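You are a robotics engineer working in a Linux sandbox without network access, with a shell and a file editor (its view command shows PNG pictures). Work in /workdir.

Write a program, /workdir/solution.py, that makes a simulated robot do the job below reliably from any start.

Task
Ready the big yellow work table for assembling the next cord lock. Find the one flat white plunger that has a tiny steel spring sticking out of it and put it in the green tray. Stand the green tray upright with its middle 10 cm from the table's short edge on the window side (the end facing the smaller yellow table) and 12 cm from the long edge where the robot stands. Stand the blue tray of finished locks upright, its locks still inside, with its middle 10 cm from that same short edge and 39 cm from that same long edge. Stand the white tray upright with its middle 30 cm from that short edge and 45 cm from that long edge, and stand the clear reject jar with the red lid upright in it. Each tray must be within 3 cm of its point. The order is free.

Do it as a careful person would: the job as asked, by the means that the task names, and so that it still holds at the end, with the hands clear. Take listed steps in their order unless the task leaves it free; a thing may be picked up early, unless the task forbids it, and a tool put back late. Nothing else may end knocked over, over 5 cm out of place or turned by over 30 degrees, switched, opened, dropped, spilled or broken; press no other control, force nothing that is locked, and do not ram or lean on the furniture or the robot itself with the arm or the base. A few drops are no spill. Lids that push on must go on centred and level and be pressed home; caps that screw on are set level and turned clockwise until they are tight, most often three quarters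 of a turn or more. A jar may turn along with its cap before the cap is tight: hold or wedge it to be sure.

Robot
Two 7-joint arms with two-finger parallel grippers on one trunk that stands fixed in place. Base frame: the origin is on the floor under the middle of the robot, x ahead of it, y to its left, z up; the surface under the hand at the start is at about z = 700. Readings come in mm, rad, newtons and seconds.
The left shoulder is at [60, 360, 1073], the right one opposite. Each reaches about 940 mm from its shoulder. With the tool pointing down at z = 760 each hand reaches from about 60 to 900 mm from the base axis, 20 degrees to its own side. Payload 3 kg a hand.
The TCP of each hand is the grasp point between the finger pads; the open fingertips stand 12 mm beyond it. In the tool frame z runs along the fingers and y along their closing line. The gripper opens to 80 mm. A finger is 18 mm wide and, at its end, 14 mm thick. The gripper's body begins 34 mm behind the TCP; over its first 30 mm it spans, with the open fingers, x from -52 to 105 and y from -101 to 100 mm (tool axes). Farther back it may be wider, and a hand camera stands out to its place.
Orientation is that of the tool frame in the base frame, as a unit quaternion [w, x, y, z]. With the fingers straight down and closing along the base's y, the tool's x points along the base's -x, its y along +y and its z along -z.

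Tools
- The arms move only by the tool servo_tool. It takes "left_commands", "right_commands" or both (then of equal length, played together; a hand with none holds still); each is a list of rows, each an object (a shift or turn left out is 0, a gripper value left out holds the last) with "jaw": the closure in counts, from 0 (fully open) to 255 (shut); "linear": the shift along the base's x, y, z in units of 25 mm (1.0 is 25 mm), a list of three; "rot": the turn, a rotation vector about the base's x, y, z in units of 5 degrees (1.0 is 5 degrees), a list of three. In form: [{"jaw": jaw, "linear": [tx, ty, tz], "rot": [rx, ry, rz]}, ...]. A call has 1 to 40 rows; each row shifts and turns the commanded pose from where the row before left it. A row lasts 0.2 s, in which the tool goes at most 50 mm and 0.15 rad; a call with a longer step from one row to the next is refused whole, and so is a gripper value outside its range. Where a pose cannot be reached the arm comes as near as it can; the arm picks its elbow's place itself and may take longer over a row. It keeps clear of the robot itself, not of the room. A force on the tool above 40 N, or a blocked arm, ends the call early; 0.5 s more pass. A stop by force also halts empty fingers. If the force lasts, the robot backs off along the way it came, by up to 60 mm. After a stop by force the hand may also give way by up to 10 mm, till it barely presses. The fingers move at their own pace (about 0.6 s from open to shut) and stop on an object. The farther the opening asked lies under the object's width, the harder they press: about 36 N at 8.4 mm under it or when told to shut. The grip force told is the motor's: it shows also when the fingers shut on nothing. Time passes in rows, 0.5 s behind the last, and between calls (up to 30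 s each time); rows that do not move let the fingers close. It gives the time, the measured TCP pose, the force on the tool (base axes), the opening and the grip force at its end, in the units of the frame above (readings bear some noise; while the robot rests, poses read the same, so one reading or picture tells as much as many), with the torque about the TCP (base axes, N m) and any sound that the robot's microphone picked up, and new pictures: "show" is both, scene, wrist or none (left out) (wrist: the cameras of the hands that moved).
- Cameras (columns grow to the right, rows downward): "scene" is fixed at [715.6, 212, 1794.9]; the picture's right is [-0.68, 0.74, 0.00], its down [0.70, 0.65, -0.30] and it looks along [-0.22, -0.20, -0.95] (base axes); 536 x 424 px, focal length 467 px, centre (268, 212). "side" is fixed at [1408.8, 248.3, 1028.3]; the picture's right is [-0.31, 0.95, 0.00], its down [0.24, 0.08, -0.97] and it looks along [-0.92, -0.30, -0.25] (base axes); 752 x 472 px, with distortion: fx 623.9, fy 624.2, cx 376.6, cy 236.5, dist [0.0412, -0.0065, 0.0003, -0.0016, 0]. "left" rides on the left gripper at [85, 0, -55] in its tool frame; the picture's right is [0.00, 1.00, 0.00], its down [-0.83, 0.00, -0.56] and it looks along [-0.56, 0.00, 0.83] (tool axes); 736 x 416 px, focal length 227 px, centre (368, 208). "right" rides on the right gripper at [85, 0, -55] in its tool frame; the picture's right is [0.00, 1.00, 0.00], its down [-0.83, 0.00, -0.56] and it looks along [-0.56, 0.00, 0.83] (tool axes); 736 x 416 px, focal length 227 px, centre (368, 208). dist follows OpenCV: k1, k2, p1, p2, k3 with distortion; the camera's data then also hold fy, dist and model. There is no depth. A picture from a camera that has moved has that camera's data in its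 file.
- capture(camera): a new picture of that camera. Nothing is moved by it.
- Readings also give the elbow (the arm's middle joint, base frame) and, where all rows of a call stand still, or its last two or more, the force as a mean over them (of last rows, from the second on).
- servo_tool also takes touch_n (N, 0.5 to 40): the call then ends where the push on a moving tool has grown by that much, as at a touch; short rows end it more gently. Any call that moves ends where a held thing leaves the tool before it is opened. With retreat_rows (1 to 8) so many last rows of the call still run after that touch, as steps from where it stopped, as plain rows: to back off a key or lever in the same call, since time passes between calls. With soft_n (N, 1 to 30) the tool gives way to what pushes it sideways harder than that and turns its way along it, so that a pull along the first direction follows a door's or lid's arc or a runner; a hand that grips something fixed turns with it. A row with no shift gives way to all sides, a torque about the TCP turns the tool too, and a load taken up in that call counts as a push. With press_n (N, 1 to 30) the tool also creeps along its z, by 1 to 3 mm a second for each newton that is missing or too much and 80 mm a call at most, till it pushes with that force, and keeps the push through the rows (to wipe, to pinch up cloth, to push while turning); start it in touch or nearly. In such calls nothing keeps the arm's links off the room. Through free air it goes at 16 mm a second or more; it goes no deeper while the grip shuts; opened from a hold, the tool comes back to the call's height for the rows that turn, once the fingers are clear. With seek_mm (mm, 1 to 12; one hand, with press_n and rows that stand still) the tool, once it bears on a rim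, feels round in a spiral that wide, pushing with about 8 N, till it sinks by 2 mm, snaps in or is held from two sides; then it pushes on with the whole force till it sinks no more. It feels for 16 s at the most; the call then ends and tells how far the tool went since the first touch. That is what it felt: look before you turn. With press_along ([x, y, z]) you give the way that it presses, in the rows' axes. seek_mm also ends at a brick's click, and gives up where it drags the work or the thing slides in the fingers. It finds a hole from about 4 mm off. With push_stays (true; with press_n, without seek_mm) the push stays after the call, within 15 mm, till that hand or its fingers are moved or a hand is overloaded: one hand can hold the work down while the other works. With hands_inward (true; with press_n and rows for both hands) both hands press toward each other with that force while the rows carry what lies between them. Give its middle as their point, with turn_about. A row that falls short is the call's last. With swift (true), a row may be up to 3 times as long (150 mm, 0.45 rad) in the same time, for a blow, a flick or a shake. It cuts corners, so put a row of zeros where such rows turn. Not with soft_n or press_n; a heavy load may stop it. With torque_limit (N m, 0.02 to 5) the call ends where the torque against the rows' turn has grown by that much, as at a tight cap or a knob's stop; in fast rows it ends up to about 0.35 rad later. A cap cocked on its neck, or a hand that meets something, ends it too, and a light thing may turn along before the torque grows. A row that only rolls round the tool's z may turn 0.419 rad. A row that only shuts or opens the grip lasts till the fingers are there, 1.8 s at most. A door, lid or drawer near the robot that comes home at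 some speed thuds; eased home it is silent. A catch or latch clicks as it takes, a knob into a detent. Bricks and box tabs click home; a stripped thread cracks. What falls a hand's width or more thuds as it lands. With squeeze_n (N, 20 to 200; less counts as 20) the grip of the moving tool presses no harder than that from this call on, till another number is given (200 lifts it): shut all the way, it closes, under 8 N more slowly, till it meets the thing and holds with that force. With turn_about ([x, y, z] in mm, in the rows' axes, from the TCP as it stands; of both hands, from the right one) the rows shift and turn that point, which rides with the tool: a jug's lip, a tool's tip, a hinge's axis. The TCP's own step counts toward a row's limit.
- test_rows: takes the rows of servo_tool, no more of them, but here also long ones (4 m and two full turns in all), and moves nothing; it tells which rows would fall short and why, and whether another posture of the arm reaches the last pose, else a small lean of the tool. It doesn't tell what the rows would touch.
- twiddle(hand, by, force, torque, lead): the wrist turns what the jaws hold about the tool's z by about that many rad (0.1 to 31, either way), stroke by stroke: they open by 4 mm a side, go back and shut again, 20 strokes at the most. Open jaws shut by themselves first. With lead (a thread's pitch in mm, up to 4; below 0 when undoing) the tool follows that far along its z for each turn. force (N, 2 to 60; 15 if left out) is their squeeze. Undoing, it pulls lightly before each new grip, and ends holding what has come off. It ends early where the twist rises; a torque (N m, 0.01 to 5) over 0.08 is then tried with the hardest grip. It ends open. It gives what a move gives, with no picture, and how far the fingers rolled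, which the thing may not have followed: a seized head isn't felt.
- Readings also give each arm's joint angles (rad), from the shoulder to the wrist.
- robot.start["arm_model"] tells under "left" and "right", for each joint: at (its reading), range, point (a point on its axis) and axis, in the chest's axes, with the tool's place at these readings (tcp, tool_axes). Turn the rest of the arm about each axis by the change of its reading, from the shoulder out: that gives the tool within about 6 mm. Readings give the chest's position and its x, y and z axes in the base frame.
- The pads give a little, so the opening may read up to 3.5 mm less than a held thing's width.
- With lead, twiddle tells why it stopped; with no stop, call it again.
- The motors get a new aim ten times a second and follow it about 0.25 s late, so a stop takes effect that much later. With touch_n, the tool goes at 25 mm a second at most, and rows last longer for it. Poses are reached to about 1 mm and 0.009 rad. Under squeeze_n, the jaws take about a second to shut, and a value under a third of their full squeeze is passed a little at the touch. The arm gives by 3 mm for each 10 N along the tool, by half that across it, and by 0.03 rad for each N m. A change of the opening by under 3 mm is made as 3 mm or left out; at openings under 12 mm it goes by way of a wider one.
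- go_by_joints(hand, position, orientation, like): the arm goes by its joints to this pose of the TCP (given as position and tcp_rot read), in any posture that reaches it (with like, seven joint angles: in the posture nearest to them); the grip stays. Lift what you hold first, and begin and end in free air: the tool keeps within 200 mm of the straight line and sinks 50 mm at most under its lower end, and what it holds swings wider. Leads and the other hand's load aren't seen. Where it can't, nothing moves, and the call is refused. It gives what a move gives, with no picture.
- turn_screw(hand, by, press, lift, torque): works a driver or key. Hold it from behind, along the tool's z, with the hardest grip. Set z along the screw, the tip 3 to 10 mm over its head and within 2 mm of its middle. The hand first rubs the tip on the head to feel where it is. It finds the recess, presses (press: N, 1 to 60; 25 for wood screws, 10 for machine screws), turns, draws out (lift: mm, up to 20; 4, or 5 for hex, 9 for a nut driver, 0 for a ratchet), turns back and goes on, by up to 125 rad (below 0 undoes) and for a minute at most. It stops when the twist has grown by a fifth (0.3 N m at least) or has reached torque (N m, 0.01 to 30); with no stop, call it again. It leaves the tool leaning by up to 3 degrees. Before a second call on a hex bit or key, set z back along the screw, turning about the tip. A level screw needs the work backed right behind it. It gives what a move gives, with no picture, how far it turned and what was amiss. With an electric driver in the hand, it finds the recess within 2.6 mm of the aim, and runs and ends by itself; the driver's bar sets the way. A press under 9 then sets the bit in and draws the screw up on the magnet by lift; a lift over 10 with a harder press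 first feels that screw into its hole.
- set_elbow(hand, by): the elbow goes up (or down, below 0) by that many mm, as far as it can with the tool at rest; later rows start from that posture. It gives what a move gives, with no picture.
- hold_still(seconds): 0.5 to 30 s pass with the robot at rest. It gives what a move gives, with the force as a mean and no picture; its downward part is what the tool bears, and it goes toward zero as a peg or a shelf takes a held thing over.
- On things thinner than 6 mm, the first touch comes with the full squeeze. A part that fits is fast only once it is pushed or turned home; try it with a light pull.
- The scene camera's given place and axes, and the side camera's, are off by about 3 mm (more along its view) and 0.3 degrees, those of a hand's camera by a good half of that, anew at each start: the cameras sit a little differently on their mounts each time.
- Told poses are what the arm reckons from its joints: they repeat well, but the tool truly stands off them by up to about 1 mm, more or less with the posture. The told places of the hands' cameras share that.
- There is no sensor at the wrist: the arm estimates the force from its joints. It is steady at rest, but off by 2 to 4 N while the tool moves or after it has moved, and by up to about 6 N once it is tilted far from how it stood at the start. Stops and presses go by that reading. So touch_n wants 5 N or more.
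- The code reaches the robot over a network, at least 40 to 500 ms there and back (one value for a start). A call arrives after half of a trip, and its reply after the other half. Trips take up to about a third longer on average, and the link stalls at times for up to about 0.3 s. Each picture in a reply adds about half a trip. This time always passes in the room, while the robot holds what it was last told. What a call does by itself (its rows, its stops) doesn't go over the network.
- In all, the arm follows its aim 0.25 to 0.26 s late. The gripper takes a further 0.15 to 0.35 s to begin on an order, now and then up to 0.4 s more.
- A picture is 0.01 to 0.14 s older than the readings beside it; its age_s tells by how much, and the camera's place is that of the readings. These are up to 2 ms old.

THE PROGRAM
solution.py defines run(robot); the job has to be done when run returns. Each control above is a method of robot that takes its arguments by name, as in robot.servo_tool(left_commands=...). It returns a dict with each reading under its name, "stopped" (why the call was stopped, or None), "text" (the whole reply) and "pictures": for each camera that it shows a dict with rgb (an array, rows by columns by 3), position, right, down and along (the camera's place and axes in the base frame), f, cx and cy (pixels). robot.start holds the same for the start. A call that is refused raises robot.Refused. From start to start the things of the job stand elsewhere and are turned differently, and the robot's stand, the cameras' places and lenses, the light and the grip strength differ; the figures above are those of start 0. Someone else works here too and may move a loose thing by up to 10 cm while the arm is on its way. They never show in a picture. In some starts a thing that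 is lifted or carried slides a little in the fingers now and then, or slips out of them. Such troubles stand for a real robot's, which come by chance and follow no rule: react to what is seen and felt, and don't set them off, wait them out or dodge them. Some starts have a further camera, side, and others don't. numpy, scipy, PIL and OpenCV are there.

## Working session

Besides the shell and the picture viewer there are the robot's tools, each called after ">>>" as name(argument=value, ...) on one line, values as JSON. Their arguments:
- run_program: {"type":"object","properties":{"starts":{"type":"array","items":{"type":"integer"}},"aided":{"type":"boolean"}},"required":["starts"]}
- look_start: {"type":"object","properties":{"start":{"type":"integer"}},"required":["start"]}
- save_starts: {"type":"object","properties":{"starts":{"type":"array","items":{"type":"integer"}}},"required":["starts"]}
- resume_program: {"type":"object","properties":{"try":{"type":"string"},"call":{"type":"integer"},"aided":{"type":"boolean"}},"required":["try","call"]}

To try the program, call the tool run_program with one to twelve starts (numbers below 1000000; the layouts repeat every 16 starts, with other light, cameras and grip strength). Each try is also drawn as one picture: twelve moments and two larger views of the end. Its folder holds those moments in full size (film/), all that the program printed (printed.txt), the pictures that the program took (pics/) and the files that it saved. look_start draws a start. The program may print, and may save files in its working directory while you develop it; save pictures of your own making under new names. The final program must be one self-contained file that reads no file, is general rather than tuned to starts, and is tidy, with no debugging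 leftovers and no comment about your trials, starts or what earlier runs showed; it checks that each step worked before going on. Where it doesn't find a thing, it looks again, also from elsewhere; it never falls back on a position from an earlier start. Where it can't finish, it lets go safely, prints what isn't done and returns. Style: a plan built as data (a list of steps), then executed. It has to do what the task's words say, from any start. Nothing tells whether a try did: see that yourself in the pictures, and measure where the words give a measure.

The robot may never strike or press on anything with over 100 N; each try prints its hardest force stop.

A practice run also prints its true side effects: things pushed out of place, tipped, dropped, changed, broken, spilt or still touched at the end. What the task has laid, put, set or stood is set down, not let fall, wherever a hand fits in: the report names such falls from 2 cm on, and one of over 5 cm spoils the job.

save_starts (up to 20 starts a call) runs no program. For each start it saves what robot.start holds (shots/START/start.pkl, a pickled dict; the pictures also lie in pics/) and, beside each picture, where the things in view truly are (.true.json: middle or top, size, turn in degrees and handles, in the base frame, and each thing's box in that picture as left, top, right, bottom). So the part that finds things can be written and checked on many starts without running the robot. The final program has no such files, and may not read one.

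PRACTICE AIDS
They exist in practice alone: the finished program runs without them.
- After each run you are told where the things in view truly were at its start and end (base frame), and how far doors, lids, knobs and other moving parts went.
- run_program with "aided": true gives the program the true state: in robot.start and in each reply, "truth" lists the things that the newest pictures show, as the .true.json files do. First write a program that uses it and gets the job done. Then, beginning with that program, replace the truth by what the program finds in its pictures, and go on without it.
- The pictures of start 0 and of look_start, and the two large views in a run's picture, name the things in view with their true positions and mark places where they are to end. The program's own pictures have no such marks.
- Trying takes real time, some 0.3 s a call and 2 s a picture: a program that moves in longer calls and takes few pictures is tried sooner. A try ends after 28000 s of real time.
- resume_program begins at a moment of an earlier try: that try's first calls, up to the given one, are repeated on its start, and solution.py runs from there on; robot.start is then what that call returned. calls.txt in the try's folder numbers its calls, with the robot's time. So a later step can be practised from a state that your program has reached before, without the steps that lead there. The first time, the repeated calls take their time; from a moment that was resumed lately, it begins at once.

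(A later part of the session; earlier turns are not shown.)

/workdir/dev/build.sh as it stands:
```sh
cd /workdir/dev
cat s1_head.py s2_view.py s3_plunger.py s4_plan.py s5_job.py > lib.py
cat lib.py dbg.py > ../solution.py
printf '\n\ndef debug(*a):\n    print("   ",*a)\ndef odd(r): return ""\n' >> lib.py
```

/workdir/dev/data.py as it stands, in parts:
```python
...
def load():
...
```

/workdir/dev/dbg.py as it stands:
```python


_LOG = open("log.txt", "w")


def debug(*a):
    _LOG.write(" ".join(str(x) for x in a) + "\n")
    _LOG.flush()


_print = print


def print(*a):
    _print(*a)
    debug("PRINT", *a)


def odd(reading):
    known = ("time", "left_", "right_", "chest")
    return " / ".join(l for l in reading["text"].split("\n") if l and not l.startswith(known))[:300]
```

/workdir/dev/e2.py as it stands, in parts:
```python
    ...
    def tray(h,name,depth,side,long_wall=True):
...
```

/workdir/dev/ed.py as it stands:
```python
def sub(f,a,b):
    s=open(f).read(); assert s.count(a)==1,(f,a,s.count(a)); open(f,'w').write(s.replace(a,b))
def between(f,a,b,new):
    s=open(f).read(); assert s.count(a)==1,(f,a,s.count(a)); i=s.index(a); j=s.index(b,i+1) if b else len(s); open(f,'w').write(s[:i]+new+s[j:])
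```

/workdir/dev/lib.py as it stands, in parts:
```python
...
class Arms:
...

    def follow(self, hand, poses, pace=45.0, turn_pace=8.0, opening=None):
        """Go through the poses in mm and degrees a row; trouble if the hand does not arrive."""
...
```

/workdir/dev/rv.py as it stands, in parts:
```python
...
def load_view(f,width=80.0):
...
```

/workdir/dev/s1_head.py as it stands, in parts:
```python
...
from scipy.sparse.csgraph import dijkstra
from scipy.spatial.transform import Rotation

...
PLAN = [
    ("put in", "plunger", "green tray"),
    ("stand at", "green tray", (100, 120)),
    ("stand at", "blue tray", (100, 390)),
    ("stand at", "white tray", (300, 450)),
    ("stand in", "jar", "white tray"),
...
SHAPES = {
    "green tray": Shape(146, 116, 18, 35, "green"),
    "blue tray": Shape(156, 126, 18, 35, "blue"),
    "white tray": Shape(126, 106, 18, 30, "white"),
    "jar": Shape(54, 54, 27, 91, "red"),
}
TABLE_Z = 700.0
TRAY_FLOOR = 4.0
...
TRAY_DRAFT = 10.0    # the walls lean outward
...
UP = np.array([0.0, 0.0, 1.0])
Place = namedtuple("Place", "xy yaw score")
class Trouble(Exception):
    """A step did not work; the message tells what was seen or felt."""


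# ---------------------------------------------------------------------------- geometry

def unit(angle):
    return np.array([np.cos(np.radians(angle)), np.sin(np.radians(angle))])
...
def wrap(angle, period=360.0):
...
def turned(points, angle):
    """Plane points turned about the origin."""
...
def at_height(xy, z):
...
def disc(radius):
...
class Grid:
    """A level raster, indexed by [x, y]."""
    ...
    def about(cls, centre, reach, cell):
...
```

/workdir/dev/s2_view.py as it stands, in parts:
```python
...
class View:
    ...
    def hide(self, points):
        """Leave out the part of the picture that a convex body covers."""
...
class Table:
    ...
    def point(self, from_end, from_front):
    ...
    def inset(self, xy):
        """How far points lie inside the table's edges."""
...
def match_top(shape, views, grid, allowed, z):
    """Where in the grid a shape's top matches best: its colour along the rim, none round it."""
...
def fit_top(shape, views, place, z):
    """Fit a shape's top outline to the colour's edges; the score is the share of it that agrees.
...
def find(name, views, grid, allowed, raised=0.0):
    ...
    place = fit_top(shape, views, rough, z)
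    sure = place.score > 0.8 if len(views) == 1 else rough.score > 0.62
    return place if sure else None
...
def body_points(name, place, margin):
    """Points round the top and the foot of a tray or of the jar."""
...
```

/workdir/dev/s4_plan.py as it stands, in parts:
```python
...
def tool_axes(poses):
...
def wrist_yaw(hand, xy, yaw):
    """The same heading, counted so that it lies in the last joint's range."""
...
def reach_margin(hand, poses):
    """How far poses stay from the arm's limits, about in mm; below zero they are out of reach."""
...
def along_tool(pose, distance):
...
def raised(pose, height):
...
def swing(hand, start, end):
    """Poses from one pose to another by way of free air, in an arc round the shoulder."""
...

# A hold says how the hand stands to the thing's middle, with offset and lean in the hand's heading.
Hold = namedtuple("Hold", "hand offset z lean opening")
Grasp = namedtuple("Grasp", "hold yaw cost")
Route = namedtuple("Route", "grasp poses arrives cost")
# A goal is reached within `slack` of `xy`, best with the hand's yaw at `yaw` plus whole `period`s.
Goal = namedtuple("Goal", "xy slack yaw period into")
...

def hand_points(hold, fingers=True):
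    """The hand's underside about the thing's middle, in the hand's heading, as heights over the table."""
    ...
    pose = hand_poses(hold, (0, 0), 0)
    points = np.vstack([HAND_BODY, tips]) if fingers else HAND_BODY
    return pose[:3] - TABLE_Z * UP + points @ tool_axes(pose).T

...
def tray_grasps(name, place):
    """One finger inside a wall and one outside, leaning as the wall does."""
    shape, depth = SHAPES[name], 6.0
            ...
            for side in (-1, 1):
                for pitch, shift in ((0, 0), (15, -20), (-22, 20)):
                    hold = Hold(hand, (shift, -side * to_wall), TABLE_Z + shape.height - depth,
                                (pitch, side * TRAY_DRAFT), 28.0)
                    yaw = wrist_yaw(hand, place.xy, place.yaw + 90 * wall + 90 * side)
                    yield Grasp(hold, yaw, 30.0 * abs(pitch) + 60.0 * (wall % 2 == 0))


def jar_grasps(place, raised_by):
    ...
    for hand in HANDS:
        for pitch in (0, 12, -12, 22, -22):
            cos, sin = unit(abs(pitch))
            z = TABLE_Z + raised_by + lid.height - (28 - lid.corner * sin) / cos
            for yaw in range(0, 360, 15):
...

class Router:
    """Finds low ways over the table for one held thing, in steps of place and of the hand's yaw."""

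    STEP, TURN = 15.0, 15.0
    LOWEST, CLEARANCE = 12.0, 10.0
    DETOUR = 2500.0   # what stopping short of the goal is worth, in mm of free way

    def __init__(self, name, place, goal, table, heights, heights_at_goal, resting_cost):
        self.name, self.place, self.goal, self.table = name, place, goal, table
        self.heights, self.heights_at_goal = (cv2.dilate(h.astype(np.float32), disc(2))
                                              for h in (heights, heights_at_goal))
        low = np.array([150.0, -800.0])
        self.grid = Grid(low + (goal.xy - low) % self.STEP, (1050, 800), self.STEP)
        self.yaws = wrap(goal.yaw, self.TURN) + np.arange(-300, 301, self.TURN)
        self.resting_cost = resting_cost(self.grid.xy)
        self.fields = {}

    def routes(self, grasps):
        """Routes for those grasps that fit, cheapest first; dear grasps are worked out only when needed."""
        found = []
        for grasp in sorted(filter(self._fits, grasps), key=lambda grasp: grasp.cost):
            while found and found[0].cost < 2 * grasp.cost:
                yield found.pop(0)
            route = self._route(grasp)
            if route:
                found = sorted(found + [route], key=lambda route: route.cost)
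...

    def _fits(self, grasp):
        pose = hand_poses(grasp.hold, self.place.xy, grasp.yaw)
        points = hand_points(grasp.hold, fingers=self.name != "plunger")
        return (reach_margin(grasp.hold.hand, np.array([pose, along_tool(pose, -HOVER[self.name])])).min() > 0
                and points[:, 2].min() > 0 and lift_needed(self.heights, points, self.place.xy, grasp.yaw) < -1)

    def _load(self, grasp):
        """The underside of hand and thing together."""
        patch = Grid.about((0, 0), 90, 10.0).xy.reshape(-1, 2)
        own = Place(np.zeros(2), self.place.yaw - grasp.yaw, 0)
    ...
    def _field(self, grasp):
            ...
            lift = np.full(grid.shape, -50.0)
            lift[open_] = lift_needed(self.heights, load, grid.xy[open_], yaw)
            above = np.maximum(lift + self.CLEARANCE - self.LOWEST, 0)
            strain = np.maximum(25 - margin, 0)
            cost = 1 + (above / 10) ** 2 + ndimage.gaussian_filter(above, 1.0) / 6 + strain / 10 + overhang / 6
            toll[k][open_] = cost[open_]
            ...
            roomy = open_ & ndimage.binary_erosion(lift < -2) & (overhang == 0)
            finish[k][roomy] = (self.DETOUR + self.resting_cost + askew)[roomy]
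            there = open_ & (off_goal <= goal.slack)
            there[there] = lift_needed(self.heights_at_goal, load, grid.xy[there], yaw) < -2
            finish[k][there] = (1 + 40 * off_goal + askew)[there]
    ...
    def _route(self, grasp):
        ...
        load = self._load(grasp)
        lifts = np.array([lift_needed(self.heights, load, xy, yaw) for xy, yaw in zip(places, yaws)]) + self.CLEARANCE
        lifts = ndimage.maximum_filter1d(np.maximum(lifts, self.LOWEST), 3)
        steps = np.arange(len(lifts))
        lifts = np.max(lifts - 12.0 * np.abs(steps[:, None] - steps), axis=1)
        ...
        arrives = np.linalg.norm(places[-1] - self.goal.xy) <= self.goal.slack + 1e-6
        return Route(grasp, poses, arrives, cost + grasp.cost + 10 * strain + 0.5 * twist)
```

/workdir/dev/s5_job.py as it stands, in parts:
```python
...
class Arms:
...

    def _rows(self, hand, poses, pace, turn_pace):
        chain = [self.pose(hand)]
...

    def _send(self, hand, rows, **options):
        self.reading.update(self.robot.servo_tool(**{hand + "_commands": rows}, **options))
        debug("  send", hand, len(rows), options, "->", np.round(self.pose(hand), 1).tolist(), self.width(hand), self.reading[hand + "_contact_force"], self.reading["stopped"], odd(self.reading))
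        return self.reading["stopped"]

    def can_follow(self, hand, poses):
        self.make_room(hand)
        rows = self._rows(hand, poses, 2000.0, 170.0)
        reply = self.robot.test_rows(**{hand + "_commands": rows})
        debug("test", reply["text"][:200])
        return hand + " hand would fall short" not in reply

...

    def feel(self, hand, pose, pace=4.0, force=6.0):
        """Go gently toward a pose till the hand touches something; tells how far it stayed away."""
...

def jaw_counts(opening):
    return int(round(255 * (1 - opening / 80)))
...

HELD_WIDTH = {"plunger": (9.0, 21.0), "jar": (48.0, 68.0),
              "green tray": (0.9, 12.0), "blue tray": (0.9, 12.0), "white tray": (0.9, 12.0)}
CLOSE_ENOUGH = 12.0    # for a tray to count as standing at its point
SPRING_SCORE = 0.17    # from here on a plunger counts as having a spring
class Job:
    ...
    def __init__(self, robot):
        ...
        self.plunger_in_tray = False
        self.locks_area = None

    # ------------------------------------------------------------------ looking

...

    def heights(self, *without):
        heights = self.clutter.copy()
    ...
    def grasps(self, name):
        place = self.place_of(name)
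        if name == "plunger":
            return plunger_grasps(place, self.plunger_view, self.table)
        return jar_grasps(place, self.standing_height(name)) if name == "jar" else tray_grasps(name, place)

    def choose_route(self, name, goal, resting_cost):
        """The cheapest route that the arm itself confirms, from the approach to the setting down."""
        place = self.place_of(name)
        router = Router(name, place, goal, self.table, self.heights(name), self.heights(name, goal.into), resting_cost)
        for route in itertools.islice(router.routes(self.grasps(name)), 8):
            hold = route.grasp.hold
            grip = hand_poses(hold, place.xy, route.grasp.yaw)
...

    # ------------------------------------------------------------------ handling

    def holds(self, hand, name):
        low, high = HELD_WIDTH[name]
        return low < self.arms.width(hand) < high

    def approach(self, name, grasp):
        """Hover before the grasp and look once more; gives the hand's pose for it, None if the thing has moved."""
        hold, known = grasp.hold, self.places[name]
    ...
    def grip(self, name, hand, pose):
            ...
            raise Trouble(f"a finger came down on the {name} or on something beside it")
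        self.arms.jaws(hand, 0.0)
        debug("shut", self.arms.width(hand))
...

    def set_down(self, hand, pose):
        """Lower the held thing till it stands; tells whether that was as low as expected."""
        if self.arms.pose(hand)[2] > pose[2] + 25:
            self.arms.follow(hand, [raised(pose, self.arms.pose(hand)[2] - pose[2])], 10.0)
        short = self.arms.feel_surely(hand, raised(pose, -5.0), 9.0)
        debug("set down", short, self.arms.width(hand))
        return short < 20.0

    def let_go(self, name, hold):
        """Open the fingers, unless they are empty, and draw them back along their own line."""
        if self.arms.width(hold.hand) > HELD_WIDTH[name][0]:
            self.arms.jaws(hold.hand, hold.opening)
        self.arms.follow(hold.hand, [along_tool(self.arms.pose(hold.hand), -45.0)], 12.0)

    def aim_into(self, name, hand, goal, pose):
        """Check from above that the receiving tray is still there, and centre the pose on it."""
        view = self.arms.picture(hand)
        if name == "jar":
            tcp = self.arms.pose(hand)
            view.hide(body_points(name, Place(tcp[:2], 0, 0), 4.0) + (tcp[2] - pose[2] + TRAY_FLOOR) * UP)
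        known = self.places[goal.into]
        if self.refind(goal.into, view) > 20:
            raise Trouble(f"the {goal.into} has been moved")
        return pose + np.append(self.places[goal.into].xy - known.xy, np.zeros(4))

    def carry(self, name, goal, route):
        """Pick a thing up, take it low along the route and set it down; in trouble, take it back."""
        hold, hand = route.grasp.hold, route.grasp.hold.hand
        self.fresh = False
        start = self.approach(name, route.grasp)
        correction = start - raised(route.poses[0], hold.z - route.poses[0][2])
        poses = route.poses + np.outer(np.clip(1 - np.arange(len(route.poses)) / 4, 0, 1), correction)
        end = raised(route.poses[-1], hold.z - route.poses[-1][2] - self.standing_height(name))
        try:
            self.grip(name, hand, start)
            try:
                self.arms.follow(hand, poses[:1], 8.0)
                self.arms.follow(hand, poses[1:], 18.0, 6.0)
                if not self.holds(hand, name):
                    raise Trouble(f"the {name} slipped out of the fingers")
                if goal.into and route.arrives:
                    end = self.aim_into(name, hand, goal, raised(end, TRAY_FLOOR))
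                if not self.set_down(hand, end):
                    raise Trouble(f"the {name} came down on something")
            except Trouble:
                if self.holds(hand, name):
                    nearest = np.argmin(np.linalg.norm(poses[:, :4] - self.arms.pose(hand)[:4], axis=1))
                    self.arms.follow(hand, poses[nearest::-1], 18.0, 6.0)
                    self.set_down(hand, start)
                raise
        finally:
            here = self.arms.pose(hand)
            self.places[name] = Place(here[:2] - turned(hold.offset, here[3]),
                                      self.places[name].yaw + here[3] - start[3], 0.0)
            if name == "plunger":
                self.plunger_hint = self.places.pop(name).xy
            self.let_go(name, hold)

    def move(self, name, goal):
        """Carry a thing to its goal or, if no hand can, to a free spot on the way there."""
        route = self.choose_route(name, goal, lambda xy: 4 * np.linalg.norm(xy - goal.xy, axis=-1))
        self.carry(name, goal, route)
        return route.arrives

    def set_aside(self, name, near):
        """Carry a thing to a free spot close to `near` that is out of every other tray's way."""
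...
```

View /workdir/dev/v.png

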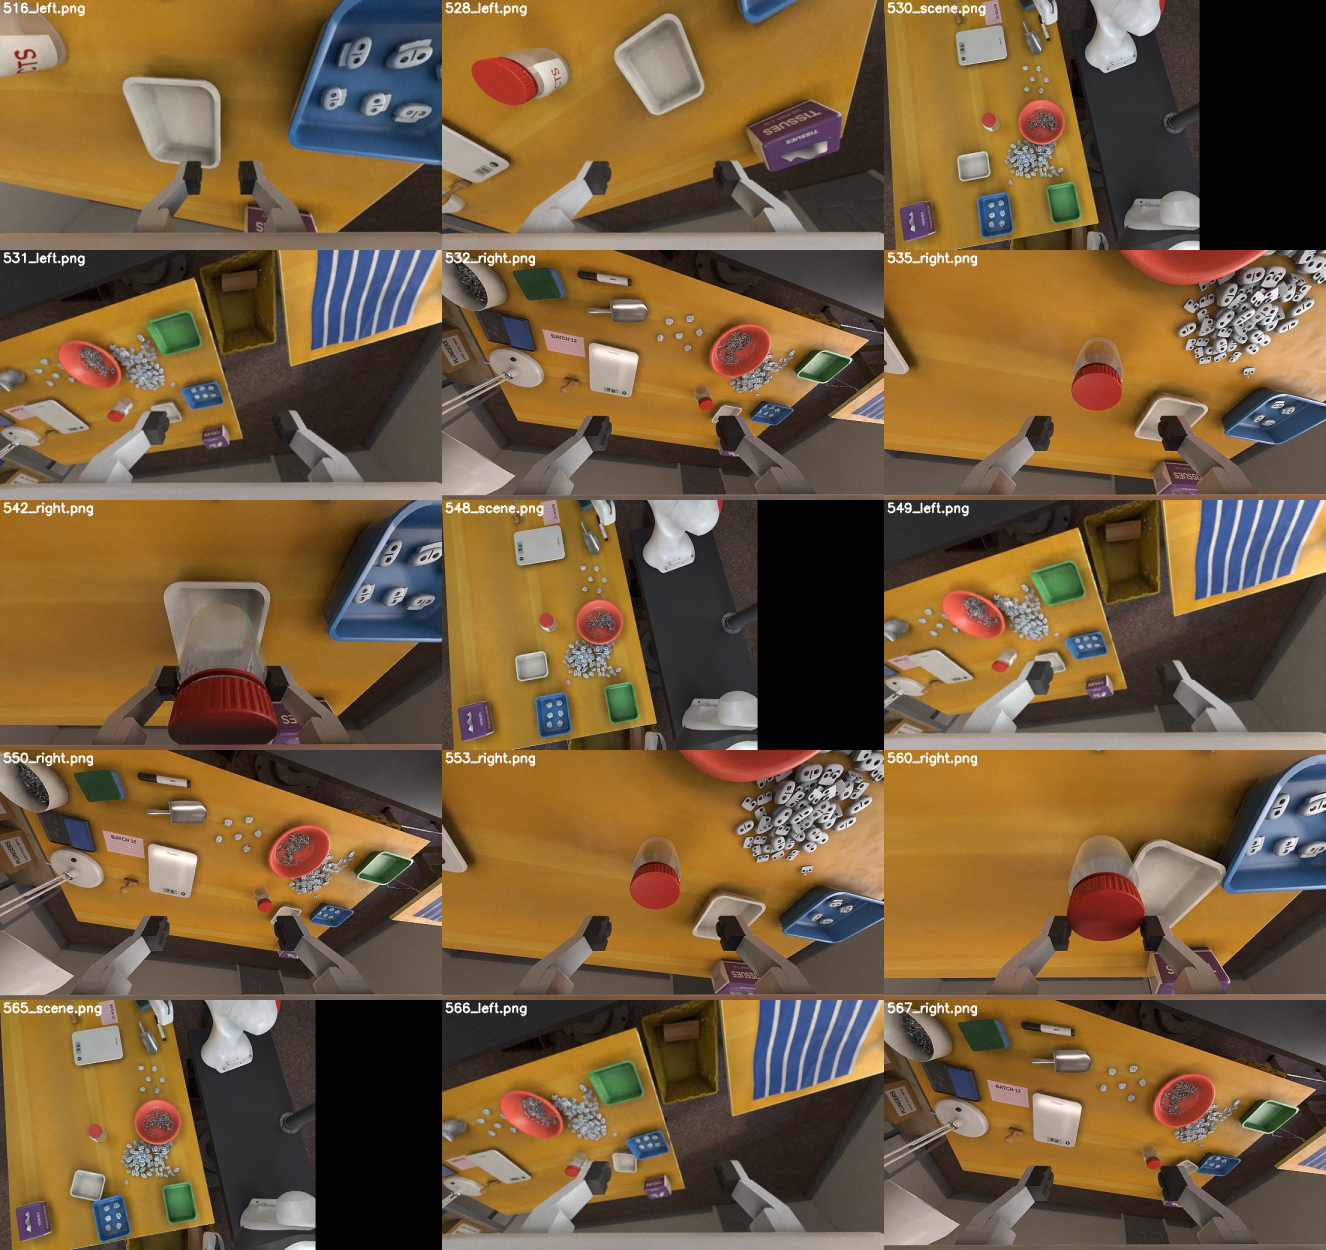

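```bash
cd /workdir/dev
python3 - <<'EOF'
from ed import *
sub('s1_head.py','''from scipy.spatial.transform import Rotation''','''from scipy.spatial import cKDTree
from scipy.spatial.transform import Rotation''')
sub('s1_head.py','''    """A step did not work; the message tells what was seen or felt."""
''','''    """A step did not work; the message tells what was seen or felt."""


class Slip(Trouble):
    """A held thing slid in the fingers or left them."""
''')
f='s4_plan.py'
sub(f,'''Route = namedtuple("Route", "grasp poses arrives cost")
''','''# A route has the hand's poses, at which of them the thing could be set down, and the space it sweeps.
Route = namedtuple("Route", "grasp poses rests swept arrives cost")
''')
sub(f,'''                for pitch, shift in ((0, 0), (15, -20), (-22, 20)):
                    hold = Hold(hand, (shift, -side * to_wall), TABLE_Z + shape.height - depth,
                                (pitch, side * TRAY_DRAFT), 28.0)
                    yaw = wrist_yaw(hand, place.xy, place.yaw + 90 * wall + 90 * side)
                    yield Grasp(hold, yaw, 30.0 * abs(pitch) + 60.0 * (wall % 2 == 0))
''','''                for pitch, shift, tilt in ((0, 0, 0), (15, -20, 0), (-22, 20, 0), (0, 0, 14)):
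                    hold = Hold(hand, (shift, -side * to_wall), TABLE_Z + shape.height - depth,
                                (pitch, side * (TRAY_DRAFT + tilt)), 28.0 + tilt / 2)
                    yaw = wrist_yaw(hand, place.xy, place.yaw + 90 * wall + 90 * side)
                    yield Grasp(hold, yaw, 30.0 * abs(pitch) + 250.0 * tilt + 60.0 * (wall % 2 == 0))
''')
sub(f,'''    """One finger inside a wall and one outside, leaning as the wall does."""''','''    """One finger inside a wall and one outside, leaning as the wall does or, for a far tray, more."""''')
sub(f,'for pitch in (0, 12, -12, 22, -22):','for pitch in (0, 10, -10):')
sub(f,'(28 - lid.corner * sin)','(30 - lid.corner * sin)')
between(f,'class Router:','    def routes(self','''class Router:
    """Finds low ways over the table for one held thing, in steps of place and of the hand's yaw.

    It is given three maps of heights: of what stays, of what could be set aside, and of the tray
    that receives the thing.
    """

    STEP, TURN = 15.0, 15.0
    LOWEST = 12.0     # a thing is carried this high over bare table
    DETOUR = 2500.0   # what stopping short of the goal is worth, in mm of free way
    TOKEN = 17.0      # setting a thing aside is worth as much as lifting over this height

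    def __init__(self, name, place, goal, table, maps, resting_cost):
        self.name, self.place, self.goal, self.table = name, place, goal, table
        self.clearance = CLEARANCE.get(name, 10.0)
        self.fixed, loose, receiver = (cv2.dilate(heights.astype(np.float32), disc(2)) for heights in maps)
        self.solid = np.max([self.fixed, receiver, loose], axis=0)
        self.yielding = np.max([self.fixed, receiver, np.minimum(loose, self.TOKEN + 10 - self.clearance)], axis=0)
        low = np.array([150.0, -800.0])
        self.grid = Grid(low + (goal.xy - low) % self.STEP, (1050, 800), self.STEP)
        self.yaws = wrap(goal.yaw, self.TURN) + np.arange(-300, 301, self.TURN)
        self.resting_cost = resting_cost(self.grid.xy)
        self.fields = {}

''')
between(f,'    def _fits(self','    def _load(self','''    def _fits(self, grasp):
        """Whether the arm reaches the grasp and the hand has room; only the plunger is taken from among small parts."""
        pose = hand_poses(grasp.hold, self.place.xy, grasp.yaw)
        points = hand_points(grasp.hold)
        heights = self.solid * (self.solid > HEIGHT_OF["small parts"]) if self.name == "plunger" else self.solid
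        return (reach_margin(grasp.hold.hand, np.array([pose, along_tool(pose, -HOVER[self.name])])).min() > 0
                and points[:, 2].min() > 0 and lift_needed(heights, points, self.place.xy, grasp.yaw) < -1)

''')
sub(f,'def hand_points(hold, fingers=True):','def hand_points(hold):')
sub(f,'''    points = np.vstack([HAND_BODY, tips]) if fingers else HAND_BODY
    return pose[:3] - TABLE_Z * UP + points @ tool_axes(pose).T''','''    return pose[:3] - TABLE_Z * UP + np.vstack([HAND_BODY, tips]) @ tool_axes(pose).T''')
sub(f,'''lift_needed(self.heights, load, grid.xy[open_], yaw)
            above = np.maximum(lift + self.CLEARANCE - self.LOWEST, 0)''','''lift_needed(self.yielding, load, grid.xy[open_], yaw)
            above = np.maximum(lift + self.clearance - self.LOWEST, 0)''')
sub(f,'ndimage.gaussian_filter(above, 1.0) / 6','ndimage.gaussian_filter(above, 1.4) / 5')
sub(f,'''            finish[k][roomy] = (''','''            roomy[roomy] = lift_needed(self.solid, load, grid.xy[roomy], yaw) < -2
            finish[k][roomy] = (''')
sub(f,'lift_needed(self.heights_at_goal, load','lift_needed(self.fixed, load')
between(f,'        lifts = np.array([lift_needed(self.heights','        steps = np.arange','''        needed = np.array([lift_needed(self.solid, load, xy, yaw) for xy, yaw in zip(places, yaws)])
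        rests = (needed < -1) & (self.table.inset(places) > EDGE_ROOM[self.name] - 15)
        swept = np.vstack([at_height(xy + turned(load[:, :2], yaw), load[:, 2] + self.LOWEST)
                           for xy, yaw in zip(places, yaws)])
        lifts = ndimage.maximum_filter1d(np.maximum(needed + self.clearance, self.LOWEST), 3)
''')
sub(f,'return Route(grasp, poses, arrives, cost','return Route(grasp, poses, rests, swept, arrives, cost')
sub(f,'''
# A hold says how''','''CLEARANCE = {"plunger": 8.0, "jar": 17.0}   # over what a thing is carried across; the jar may slide a little

# A hold says how''')

f='s5_job.py'
between(f,'    def _send(self','    def can_follow','''    def _send(self, hand, rows, **options):
        try:
            self.reading.update(self.robot.servo_tool(**{hand + "_commands": rows}, **options))
        except self.robot.Refused as refusal:
            raise Trouble(f"a move was refused: {refusal}") from refusal
        debug("  send", hand, len(rows), options, "->", np.round(self.pose(hand), 1).tolist(), self.width(hand), self.reading[hand + "_contact_force"], self.reading["stopped"], odd(self.reading))
        if "left the tool" in (self.reading["stopped"] or ""):
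            raise Slip("it slipped out of the fingers")
        return self.reading["stopped"]

''')
between(f,'    def _rows(self','    def _send','''    def _rows(self, hand, poses, paces, turn_pace):
        chain = [self.pose(hand)]
        for pose, pace in zip(poses, np.broadcast_to(paces, len(poses))):
            change = pose - chain[-1]
            turn = abs(change[3]) + np.linalg.norm(change[4:])
            count = int(np.ceil(max(np.linalg.norm(change[:3]) / pace, turn / turn_pace, 1)))
            chain.extend(np.linspace(chain[-1], pose, count + 1)[1:])
        chain = np.array(chain)
        attitude = Rotation.from_matrix(tool_axes(chain))
        turns = np.degrees((attitude[1:] * attitude[:-1].inv()).as_rotvec())
        return [{"linear": (shift / 25).tolist(), "rot": (turn / 5).tolist()}
                for shift, turn in zip(np.diff(chain[:, :3], axis=0), turns)]

''')
between(f,'    def feel(self','def jaw_counts','''    def feel(self, hand, pose, early):
        """Go gently toward a pose till the hand touches something; tells how far it stayed away.

        A touch more than `early` before the pose has to be felt twice.
        """
        for pace, force in ((3.0, 6.0), (1.5, 7.0)):
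            here = self.pose(hand)
            near = pose + (here - pose) * min(9 / max(np.linalg.norm((here - pose)[:3]), 1), 1)
            rows = self._rows(hand, [near, pose], [pace, 1.3], 2.0)
            any(self._send(hand, rows[first:first + 40], touch_n=force) for first in range(0, len(rows), 40))
            short = float(np.linalg.norm(self.pose(hand)[:3] - pose[:3]))
            if short <= early:
                break
        return short


''')
sub(f,'"jar": (48.0, 68.0)','"jar": (58.0, 68.0)')
sub(f,'CLOSE_ENOUGH = 12.0 ','CLOSE_ENOUGH = 18.0 ')
sub(f,'''        self.locks_area = None
''','''        self.locks_area = None
        self.failed_grasps = []
''')
between(f,'    def heights(self','    # ------------------------------------------------------------------ handling','''    def heights(self, names):
        """A map of the heights of the named things."""
        heights = np.zeros(MAP.shape)
        for name in names:
            top = SHAPES[name].height if name in SHAPES else HEIGHT_OF["small parts"]
            heights = np.maximum(heights, top * (footprint(name, self.places[name], MAP.xy) < 2))
        return heights

    def grasps(self, name):
        """The ways to take a thing; those that have failed at this place come last."""
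        place = self.place_of(name)
        if name == "plunger":
            grasps = plunger_grasps(place, self.plunger_view, self.table)
        else:
            grasps = jar_grasps(place, self.standing_height(name)) if name == "jar" else tray_grasps(name, place)
        failed = [grasp for thing, xy, grasp in self.failed_grasps if thing == name and np.linalg.norm(xy - place.xy) < 25]
        for grasp in grasps:
            alike = sum(other.hold.hand == grasp.hold.hand and abs(other.yaw - grasp.yaw) < 25 for other in failed)
            yield grasp._replace(cost=grasp.cost + 1200.0 * alike)

    def choose_route(self, name, goal, resting_cost, loose=()):
        """The cheapest route that the arm itself confirms, from the approach to the setting down; or None."""
        place = self.place_of(name)
        clutter = self.clutter.copy()
        if name == "plunger":
            clutter[(footprint(name, place, MAP.xy) < 8) & (clutter <= HEIGHT_OF["small parts"])] = 0
        fixed = np.maximum(clutter, self.heights(set(self.places) - {name, goal.into, *loose}))
        maps = fixed, self.heights(loose), self.heights([goal.into] if goal.into else [])
        router = Router(name, place, goal, self.table, maps, resting_cost)
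        for route in itertools.islice(router.routes(self.grasps(name)), 8):
            hold = route.grasp.hold
            grip = hand_poses(hold, place.xy, route.grasp.yaw)
            way = [*swing(hold.hand, self.arms.pose(hold.hand), along_tool(grip, -HOVER[name])), grip,
                   *route.poses[::len(route.poses) // 20 + 1], route.poses[-1],
                   raised(route.poses[-1], hold.z - route.poses[-1][2])]
            debug("route", name, hold, round(route.grasp.yaw), "cost", round(route.cost), "lift",
                  round(route.poses[:, 2].max() - hold.z), "to", np.round(route.poses[-1]), route.arrives)
            if self.arms.can_follow(hold.hand, way):
                return route
        return None

    def in_the_way(self, name, swept):
        """Whether a tray or the jar stands in a swept space."""
        low = swept[swept[:, 2] < SHAPES[name].height + 5, :2]
        return bool(np.any(footprint(name, self.places[name], low) < 3))

''')
between(f,'    def holds(self','    def approach','''    def holds(self, hand, name):
        low, high = HELD_WIDTH[name]
        return low < self.arms.width(hand) < high

''')
sub(f,'''gives the hand's pose for it, None if the thing has moved."""''','''gives the hand's pose for it."""''')
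between(f,'        if name == "plunger":\n            self.arms.follow(hand, [raised(pose, 12.0)]','        self.arms.jaws(hand, 0.0)','''        if name == "plunger":
            self.arms.follow(hand, [raised(pose, 14.0)], 8.0)
            short = self.arms.feel(hand, raised(pose, -4.5), 5.8)
            debug("touch", short)
            if short > 5.8:
                raise Trouble("a finger came down on something beside the plunger")
            self.arms.follow(hand, [raised(self.arms.pose(hand), 1.0)])
        elif self.arms.feel(hand, pose, 3.0) > 3.0:
            raise Trouble(f"a finger came down on the {name} or on something beside it")
''')
between(f,'    def set_down(self','    def aim_into','''    def set_down(self, hand, pose):
        """Lower the held thing till it stands; tells whether that was as low as expected."""
        self.arms.follow(hand, [raised(pose, self.arms.pose(hand)[2] - pose[2])], 10.0)
        short = self.arms.feel(hand, raised(pose, -4.0), 8.0)
        debug("set down", short, self.arms.width(hand))
        return short < 20.0

    def put_back(self, name, hand, poses, rests, floor):
        """Take the held thing back along its way to the last free spot, never lower than it is, and set it down."""
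        here = self.arms.pose(hand)
        reached = np.argmin(np.linalg.norm(poses[:, [0, 1, 3]] - here[[0, 1, 3]], axis=1))
        back = poses[max([0, *np.flatnonzero(rests[:reached + 1])]):reached + 1][::-1].copy()
        sag = 0.0 if self.holds(hand, name) or len(back) == 1 else 22.0
        back[:, 2] = np.maximum.accumulate(np.maximum(back[:, 2], here[2])) + sag
        self.arms.follow(hand, back, 12.0, 6.0)
        self.set_down(hand, raised(back[-1], floor - back[-1][2]))

    def let_go(self, hold):
        """Open the fingers, unless they are empty, and draw them back along their own line."""
        if self.arms.width(hold.hand) > EMPTY_WIDTH:
            self.arms.jaws(hold.hand, hold.opening)
        self.arms.follow(hold.hand, [along_tool(self.arms.pose(hold.hand), -45.0)], 12.0)

''')
sub(f,'CLOSE_ENOUGH = 18.0 ','EMPTY_WIDTH = 0.9      # shut fingers that read less than this hold nothing\nCLOSE_ENOUGH = 18.0 ')
between(f,'    def carry(self',None,'''    def carry(self, name, goal, route):
        """Pick a thing up, take it low along the route and set it down; in trouble, put it back."""
        hold, hand = route.grasp.hold, route.grasp.hold.hand
        self.fresh = False
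        start = self.approach(name, route.grasp)
        correction = start - raised(route.poses[0], hold.z - route.poses[0][2])
        poses = route.poses + np.outer(np.clip(1 - np.arange(len(route.poses)) / 4, 0, 1), correction)
        floor = hold.z - self.standing_height(name)
        end = raised(route.poses[-1], floor - route.poses[-1][2])
        last_rest = max([0, *np.flatnonzero(route.rests)])
        try:
            self.grip(name, hand, start)
            try:
                for leg, pace in zip(np.split(poses, [1, last_rest + 1]), (8.0, 18.0, 18.0)):
                    if len(leg):
                        self.arms.follow(hand, leg, pace, 6.0)
                    if not self.holds(hand, name):
                        raise Slip("it slid in the fingers")
                if goal.into and route.arrives:
                    end = self.aim_into(name, hand, goal, raised(end, TRAY_FLOOR))
                if not self.set_down(hand, end):
                    raise Trouble(f"the {name} came down on something")
            except Trouble:
                if self.arms.width(hand) > EMPTY_WIDTH:
                    self.put_back(name, hand, poses, route.rests, floor)
                raise
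        except Trouble as trouble:
            if not isinstance(trouble, Slip):
                self.failed_grasps.append((name, self.places[name].xy, route.grasp))
            raise
        finally:
            here = self.arms.pose(hand)
            self.places[name] = Place(here[:2] - turned(hold.offset, here[3]),
                                      self.places[name].yaw + here[3] - start[3], 0.0)
            if name == "plunger":
                self.plunger_hint = self.places.pop(name).xy
            self.let_go(hold)

    def move(self, name, goal):
        """Carry a thing to its goal or as near as one hand gets; first clear away what is in the way.

        Tells whether the thing has been set down at the goal.
        """
        place = self.place_of(name)
        others = [other for other in SHAPES if other != name and other in self.places]
        loose = [thing for action, thing, aim in PLAN
                 if thing in others and thing != goal.into and not self.is_done(action, thing, aim)]

        def remaining(xy):
            return np.where(np.linalg.norm(xy - place.xy, axis=-1) > 40, 4 * np.linalg.norm(xy - goal.xy, axis=-1), np.inf)

        route = self.choose_route(name, goal, remaining, loose)
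        around = at_height(Grid.about(place.xy, 110.0, 10.0).xy.reshape(-1, 2), 0.0)
        swept = route.swept if route else around
        for other in loose if route else others:
            if self.in_the_way(other, swept) and self.set_aside(other, swept):
                return False
        if route and any(self.in_the_way(other, swept) for other in loose):
            route = self.choose_route(name, goal, remaining)
        if not route:
            raise Trouble(f"no hand can take the {name} on from where it is")
        self.carry(name, goal, route)
        return route.arrives

    def set_aside(self, name, swept):
        """Carry a thing to a free spot nearby, off a swept space and the trays' points; False if there is none."""
        shape, near = SHAPES[name], self.places[name].xy
        points = cKDTree([self.goal_point(thing) for action, thing, _ in PLAN if action == "stand at" and thing != name])
        space = cKDTree(swept[swept[:, 2] < shape.height + 15, :2])
        radius = np.hypot(shape.length, shape.width) / 2

        def cost(xy):
            free = (space.query(xy)[0] > radius + 20) & (points.query(xy)[0] > radius + 125)
            return np.where(free, 4 * np.linalg.norm(xy - near, axis=-1), np.inf)

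        nowhere = Goal(near, -1.0, self.table.yaw, 90.0, None)
        route = self.choose_route(name, nowhere, cost)
        if route:
            self.carry(name, nowhere, route)
        return route is not None

    # ------------------------------------------------------------------ the steps

    def is_done(self, action, thing, aim):
        if action == "put in":
            return self.plunger_in_tray
        if action == "stand in":
            return self.jar_in_tray(-35.0)
        return thing in self.places and np.linalg.norm(self.places[thing].xy - self.table.point(*aim)) < CLOSE_ENOUGH

    def put_in(self, thing, tray):
        if self.plunger_hint is not None and footprint(tray, self.place_of(tray), self.plunger_hint) < 40:
            self.inspect(tray)
        if not self.plunger_in_tray:
            self.search_plunger()
            if self.move(thing, Goal(self.place_of(tray).xy, 22.0, 0.0, 1.0, tray)):
                self.inspect(tray)

    def stand_at(self, tray, aim):
        if tray == "blue tray" and self.locks_area is None:
            self.inspect(tray)
        if self.move(tray, Goal(self.table.point(*aim), 15.1, self.table.yaw, 90.0, None)):
            self.inspect(tray)

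    def stand_in(self, thing, tray):
        if self.move(thing, Goal(self.place_of(tray).xy, 0.1, 0.0, 1.0, tray)):
            self.inspect(tray)

    def work_through(self, plan):
        """Do the first step that is not done, till a fresh survey shows that all are or patience ends."""
        actions = {"put in": self.put_in, "stand at": self.stand_at, "stand in": self.stand_in}
        patience = {step: 18 for step in plan}
        while True:
            self.survey()
            step = next((step for step in plan if patience[step] > 0 and not self.is_done(*step)), None)
            if step is None:
                return
            action, thing, aim = step
            try:
                actions[action](thing, aim)
                patience[step] -= 2
            except Trouble as trouble:
                print(f"{thing}: {trouble}")
                patience[step] -= 1 if isinstance(trouble, Slip) else 3
                self.fresh = False


def run(robot):
    job = Job(robot)
    try:
        job.work_through(PLAN)
    except Trouble as trouble:
        print(f"Stopped: {trouble}")
    undone = [f"{thing} {action} {aim}" for action, thing, aim in PLAN if not job.is_done(action, thing, aim)]
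    if job.locks_area and job.locks_area[1] < 0.75 * job.locks_area[0]:
        undone.append("fewer locks show in the blue tray than before")
    print("Not done: " + "; ".join(undone) if undone else "The table is ready.")
''')
sub('dbg.py','known = ("time", "left_", "right_", "chest")','known = ("time", "left_", "right_", "chest", "left joints", "right joints", "stopped in")')
EOF
sh build.sh; cat > t12.py <<'EOF'
from rv import *
for k,xy in (('542_right',(674,28)),('577_left',(691,104)),('595_left',(691,104)),('613_left',(691,104))):
    v=load_view(f'/workdir/runs/010_start5/pics/{k}.png',62.); tcp=v.position+np.array([85*v.axes[2,0],85*v.axes[2,1],0])/np.hypot(*v.axes[2,:2])-[0,0,55]
    v.hide(body_points('jar',Place(tcp[:2],0,0),4.)+(tcp[2]-763)*UP)
    sh=SHAPES['white tray']; g=Grid.about(xy,230,2.); r=match_top(sh,[v],g,np.linalg.norm(g.xy-xy,axis=-1)<130,730.); print(k,r,fit_top(sh,[v],r,730.))
EOF
python3 t12.py
```

```text
542_right Place(xy=array([672.,  30.]), yaw=np.int64(0), score=0.48150038719177246) Place(xy=array([674.56607623,  28.88291104]), yaw=np.float64(-0.4890476121280358), score=0.7954545454545454)
577_left Place(xy=array([687., 104.]), yaw=np.int64(156), score=0.48777854442596436) Place(xy=array([691.82790992, 102.90632126]), yaw=np.float64(158.4325657215091), score=0.7670454545454545)
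595_left Place(xy=array([687., 104.]), yaw=np.int64(156), score=0.48281043767929077) Place(xy=array([691.74892849, 102.7761856 ]), yaw=np.float64(158.44081318060222), score=0.7670454545454545)
613_left Place(xy=array([687., 104.]), yaw=np.int64(156), score=0.47637760639190674) Place(xy=array([691.86378479, 102.84658043]), yaw=np.float64(158.48987382832323), score=0.7386363636363635)
```

```bash
cd /workdir/dev && python3 - <<'EOF'
from ed import *
sub('s2_view.py','place.score > 0.8 if','place.score > 0.65 if')
EOF
sh build.sh; cat > sumup.py <<'EOF'
# short view of the logs of a run: python3 sumup.py RUN [starts for detail]
import sys,glob,re
for d in sorted(glob.glob(f'/workdir/runs/{sys.argv[1]}_start*'),key=lambda s:int(s.split('start')[1])):
    if len(sys.argv)>2 and d.split('start')[1] not in sys.argv[2:]: continue
    print('==',d.split('/')[-1]); out=[]
    for l in open(d+'/log.txt'):
        l=re.sub(r'np\.float64\(([^)]*)\)',r'\1',l.rstrip()); l=re.sub(r'(\d\.\d)\d+',r'\1',l)
        if l.startswith('test every'): continue
        if len(sys.argv)==2:
            m=re.match(r"route (\w)[\w ]* Hold\(hand='(\w).*lean=\((.*?), (.*?)\).*cost (\d+) lift (\d+).* (True|False)",l)
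            if m: out.append(f"{m[1]}:{m[2]}"+(f" p{m[3]}" if m[3]!='0' else '')+(f" t{m[4]}" if abs(float(m[4]))>11 else '')+(f" L{m[6]}" if m[6]!='12' else '')+(' ASIDE' if m[7]=='False' else ''))
            elif l.startswith('PRINT'): out.append('['+l[6:70]+']')
            elif l.startswith('test'): out.append('X')
            elif 'passed its limit' in l and l.startswith('  send'): out.append('FORCE'+re.search(r'at (\d+) N',l)[1])
            continue
        l=l.replace('Hold(hand=','(').replace('offset=','').replace('opening=','')
        print(l[:200])
    if out: print('   '+', '.join(out))
EOF
```

```text
(no output)
```

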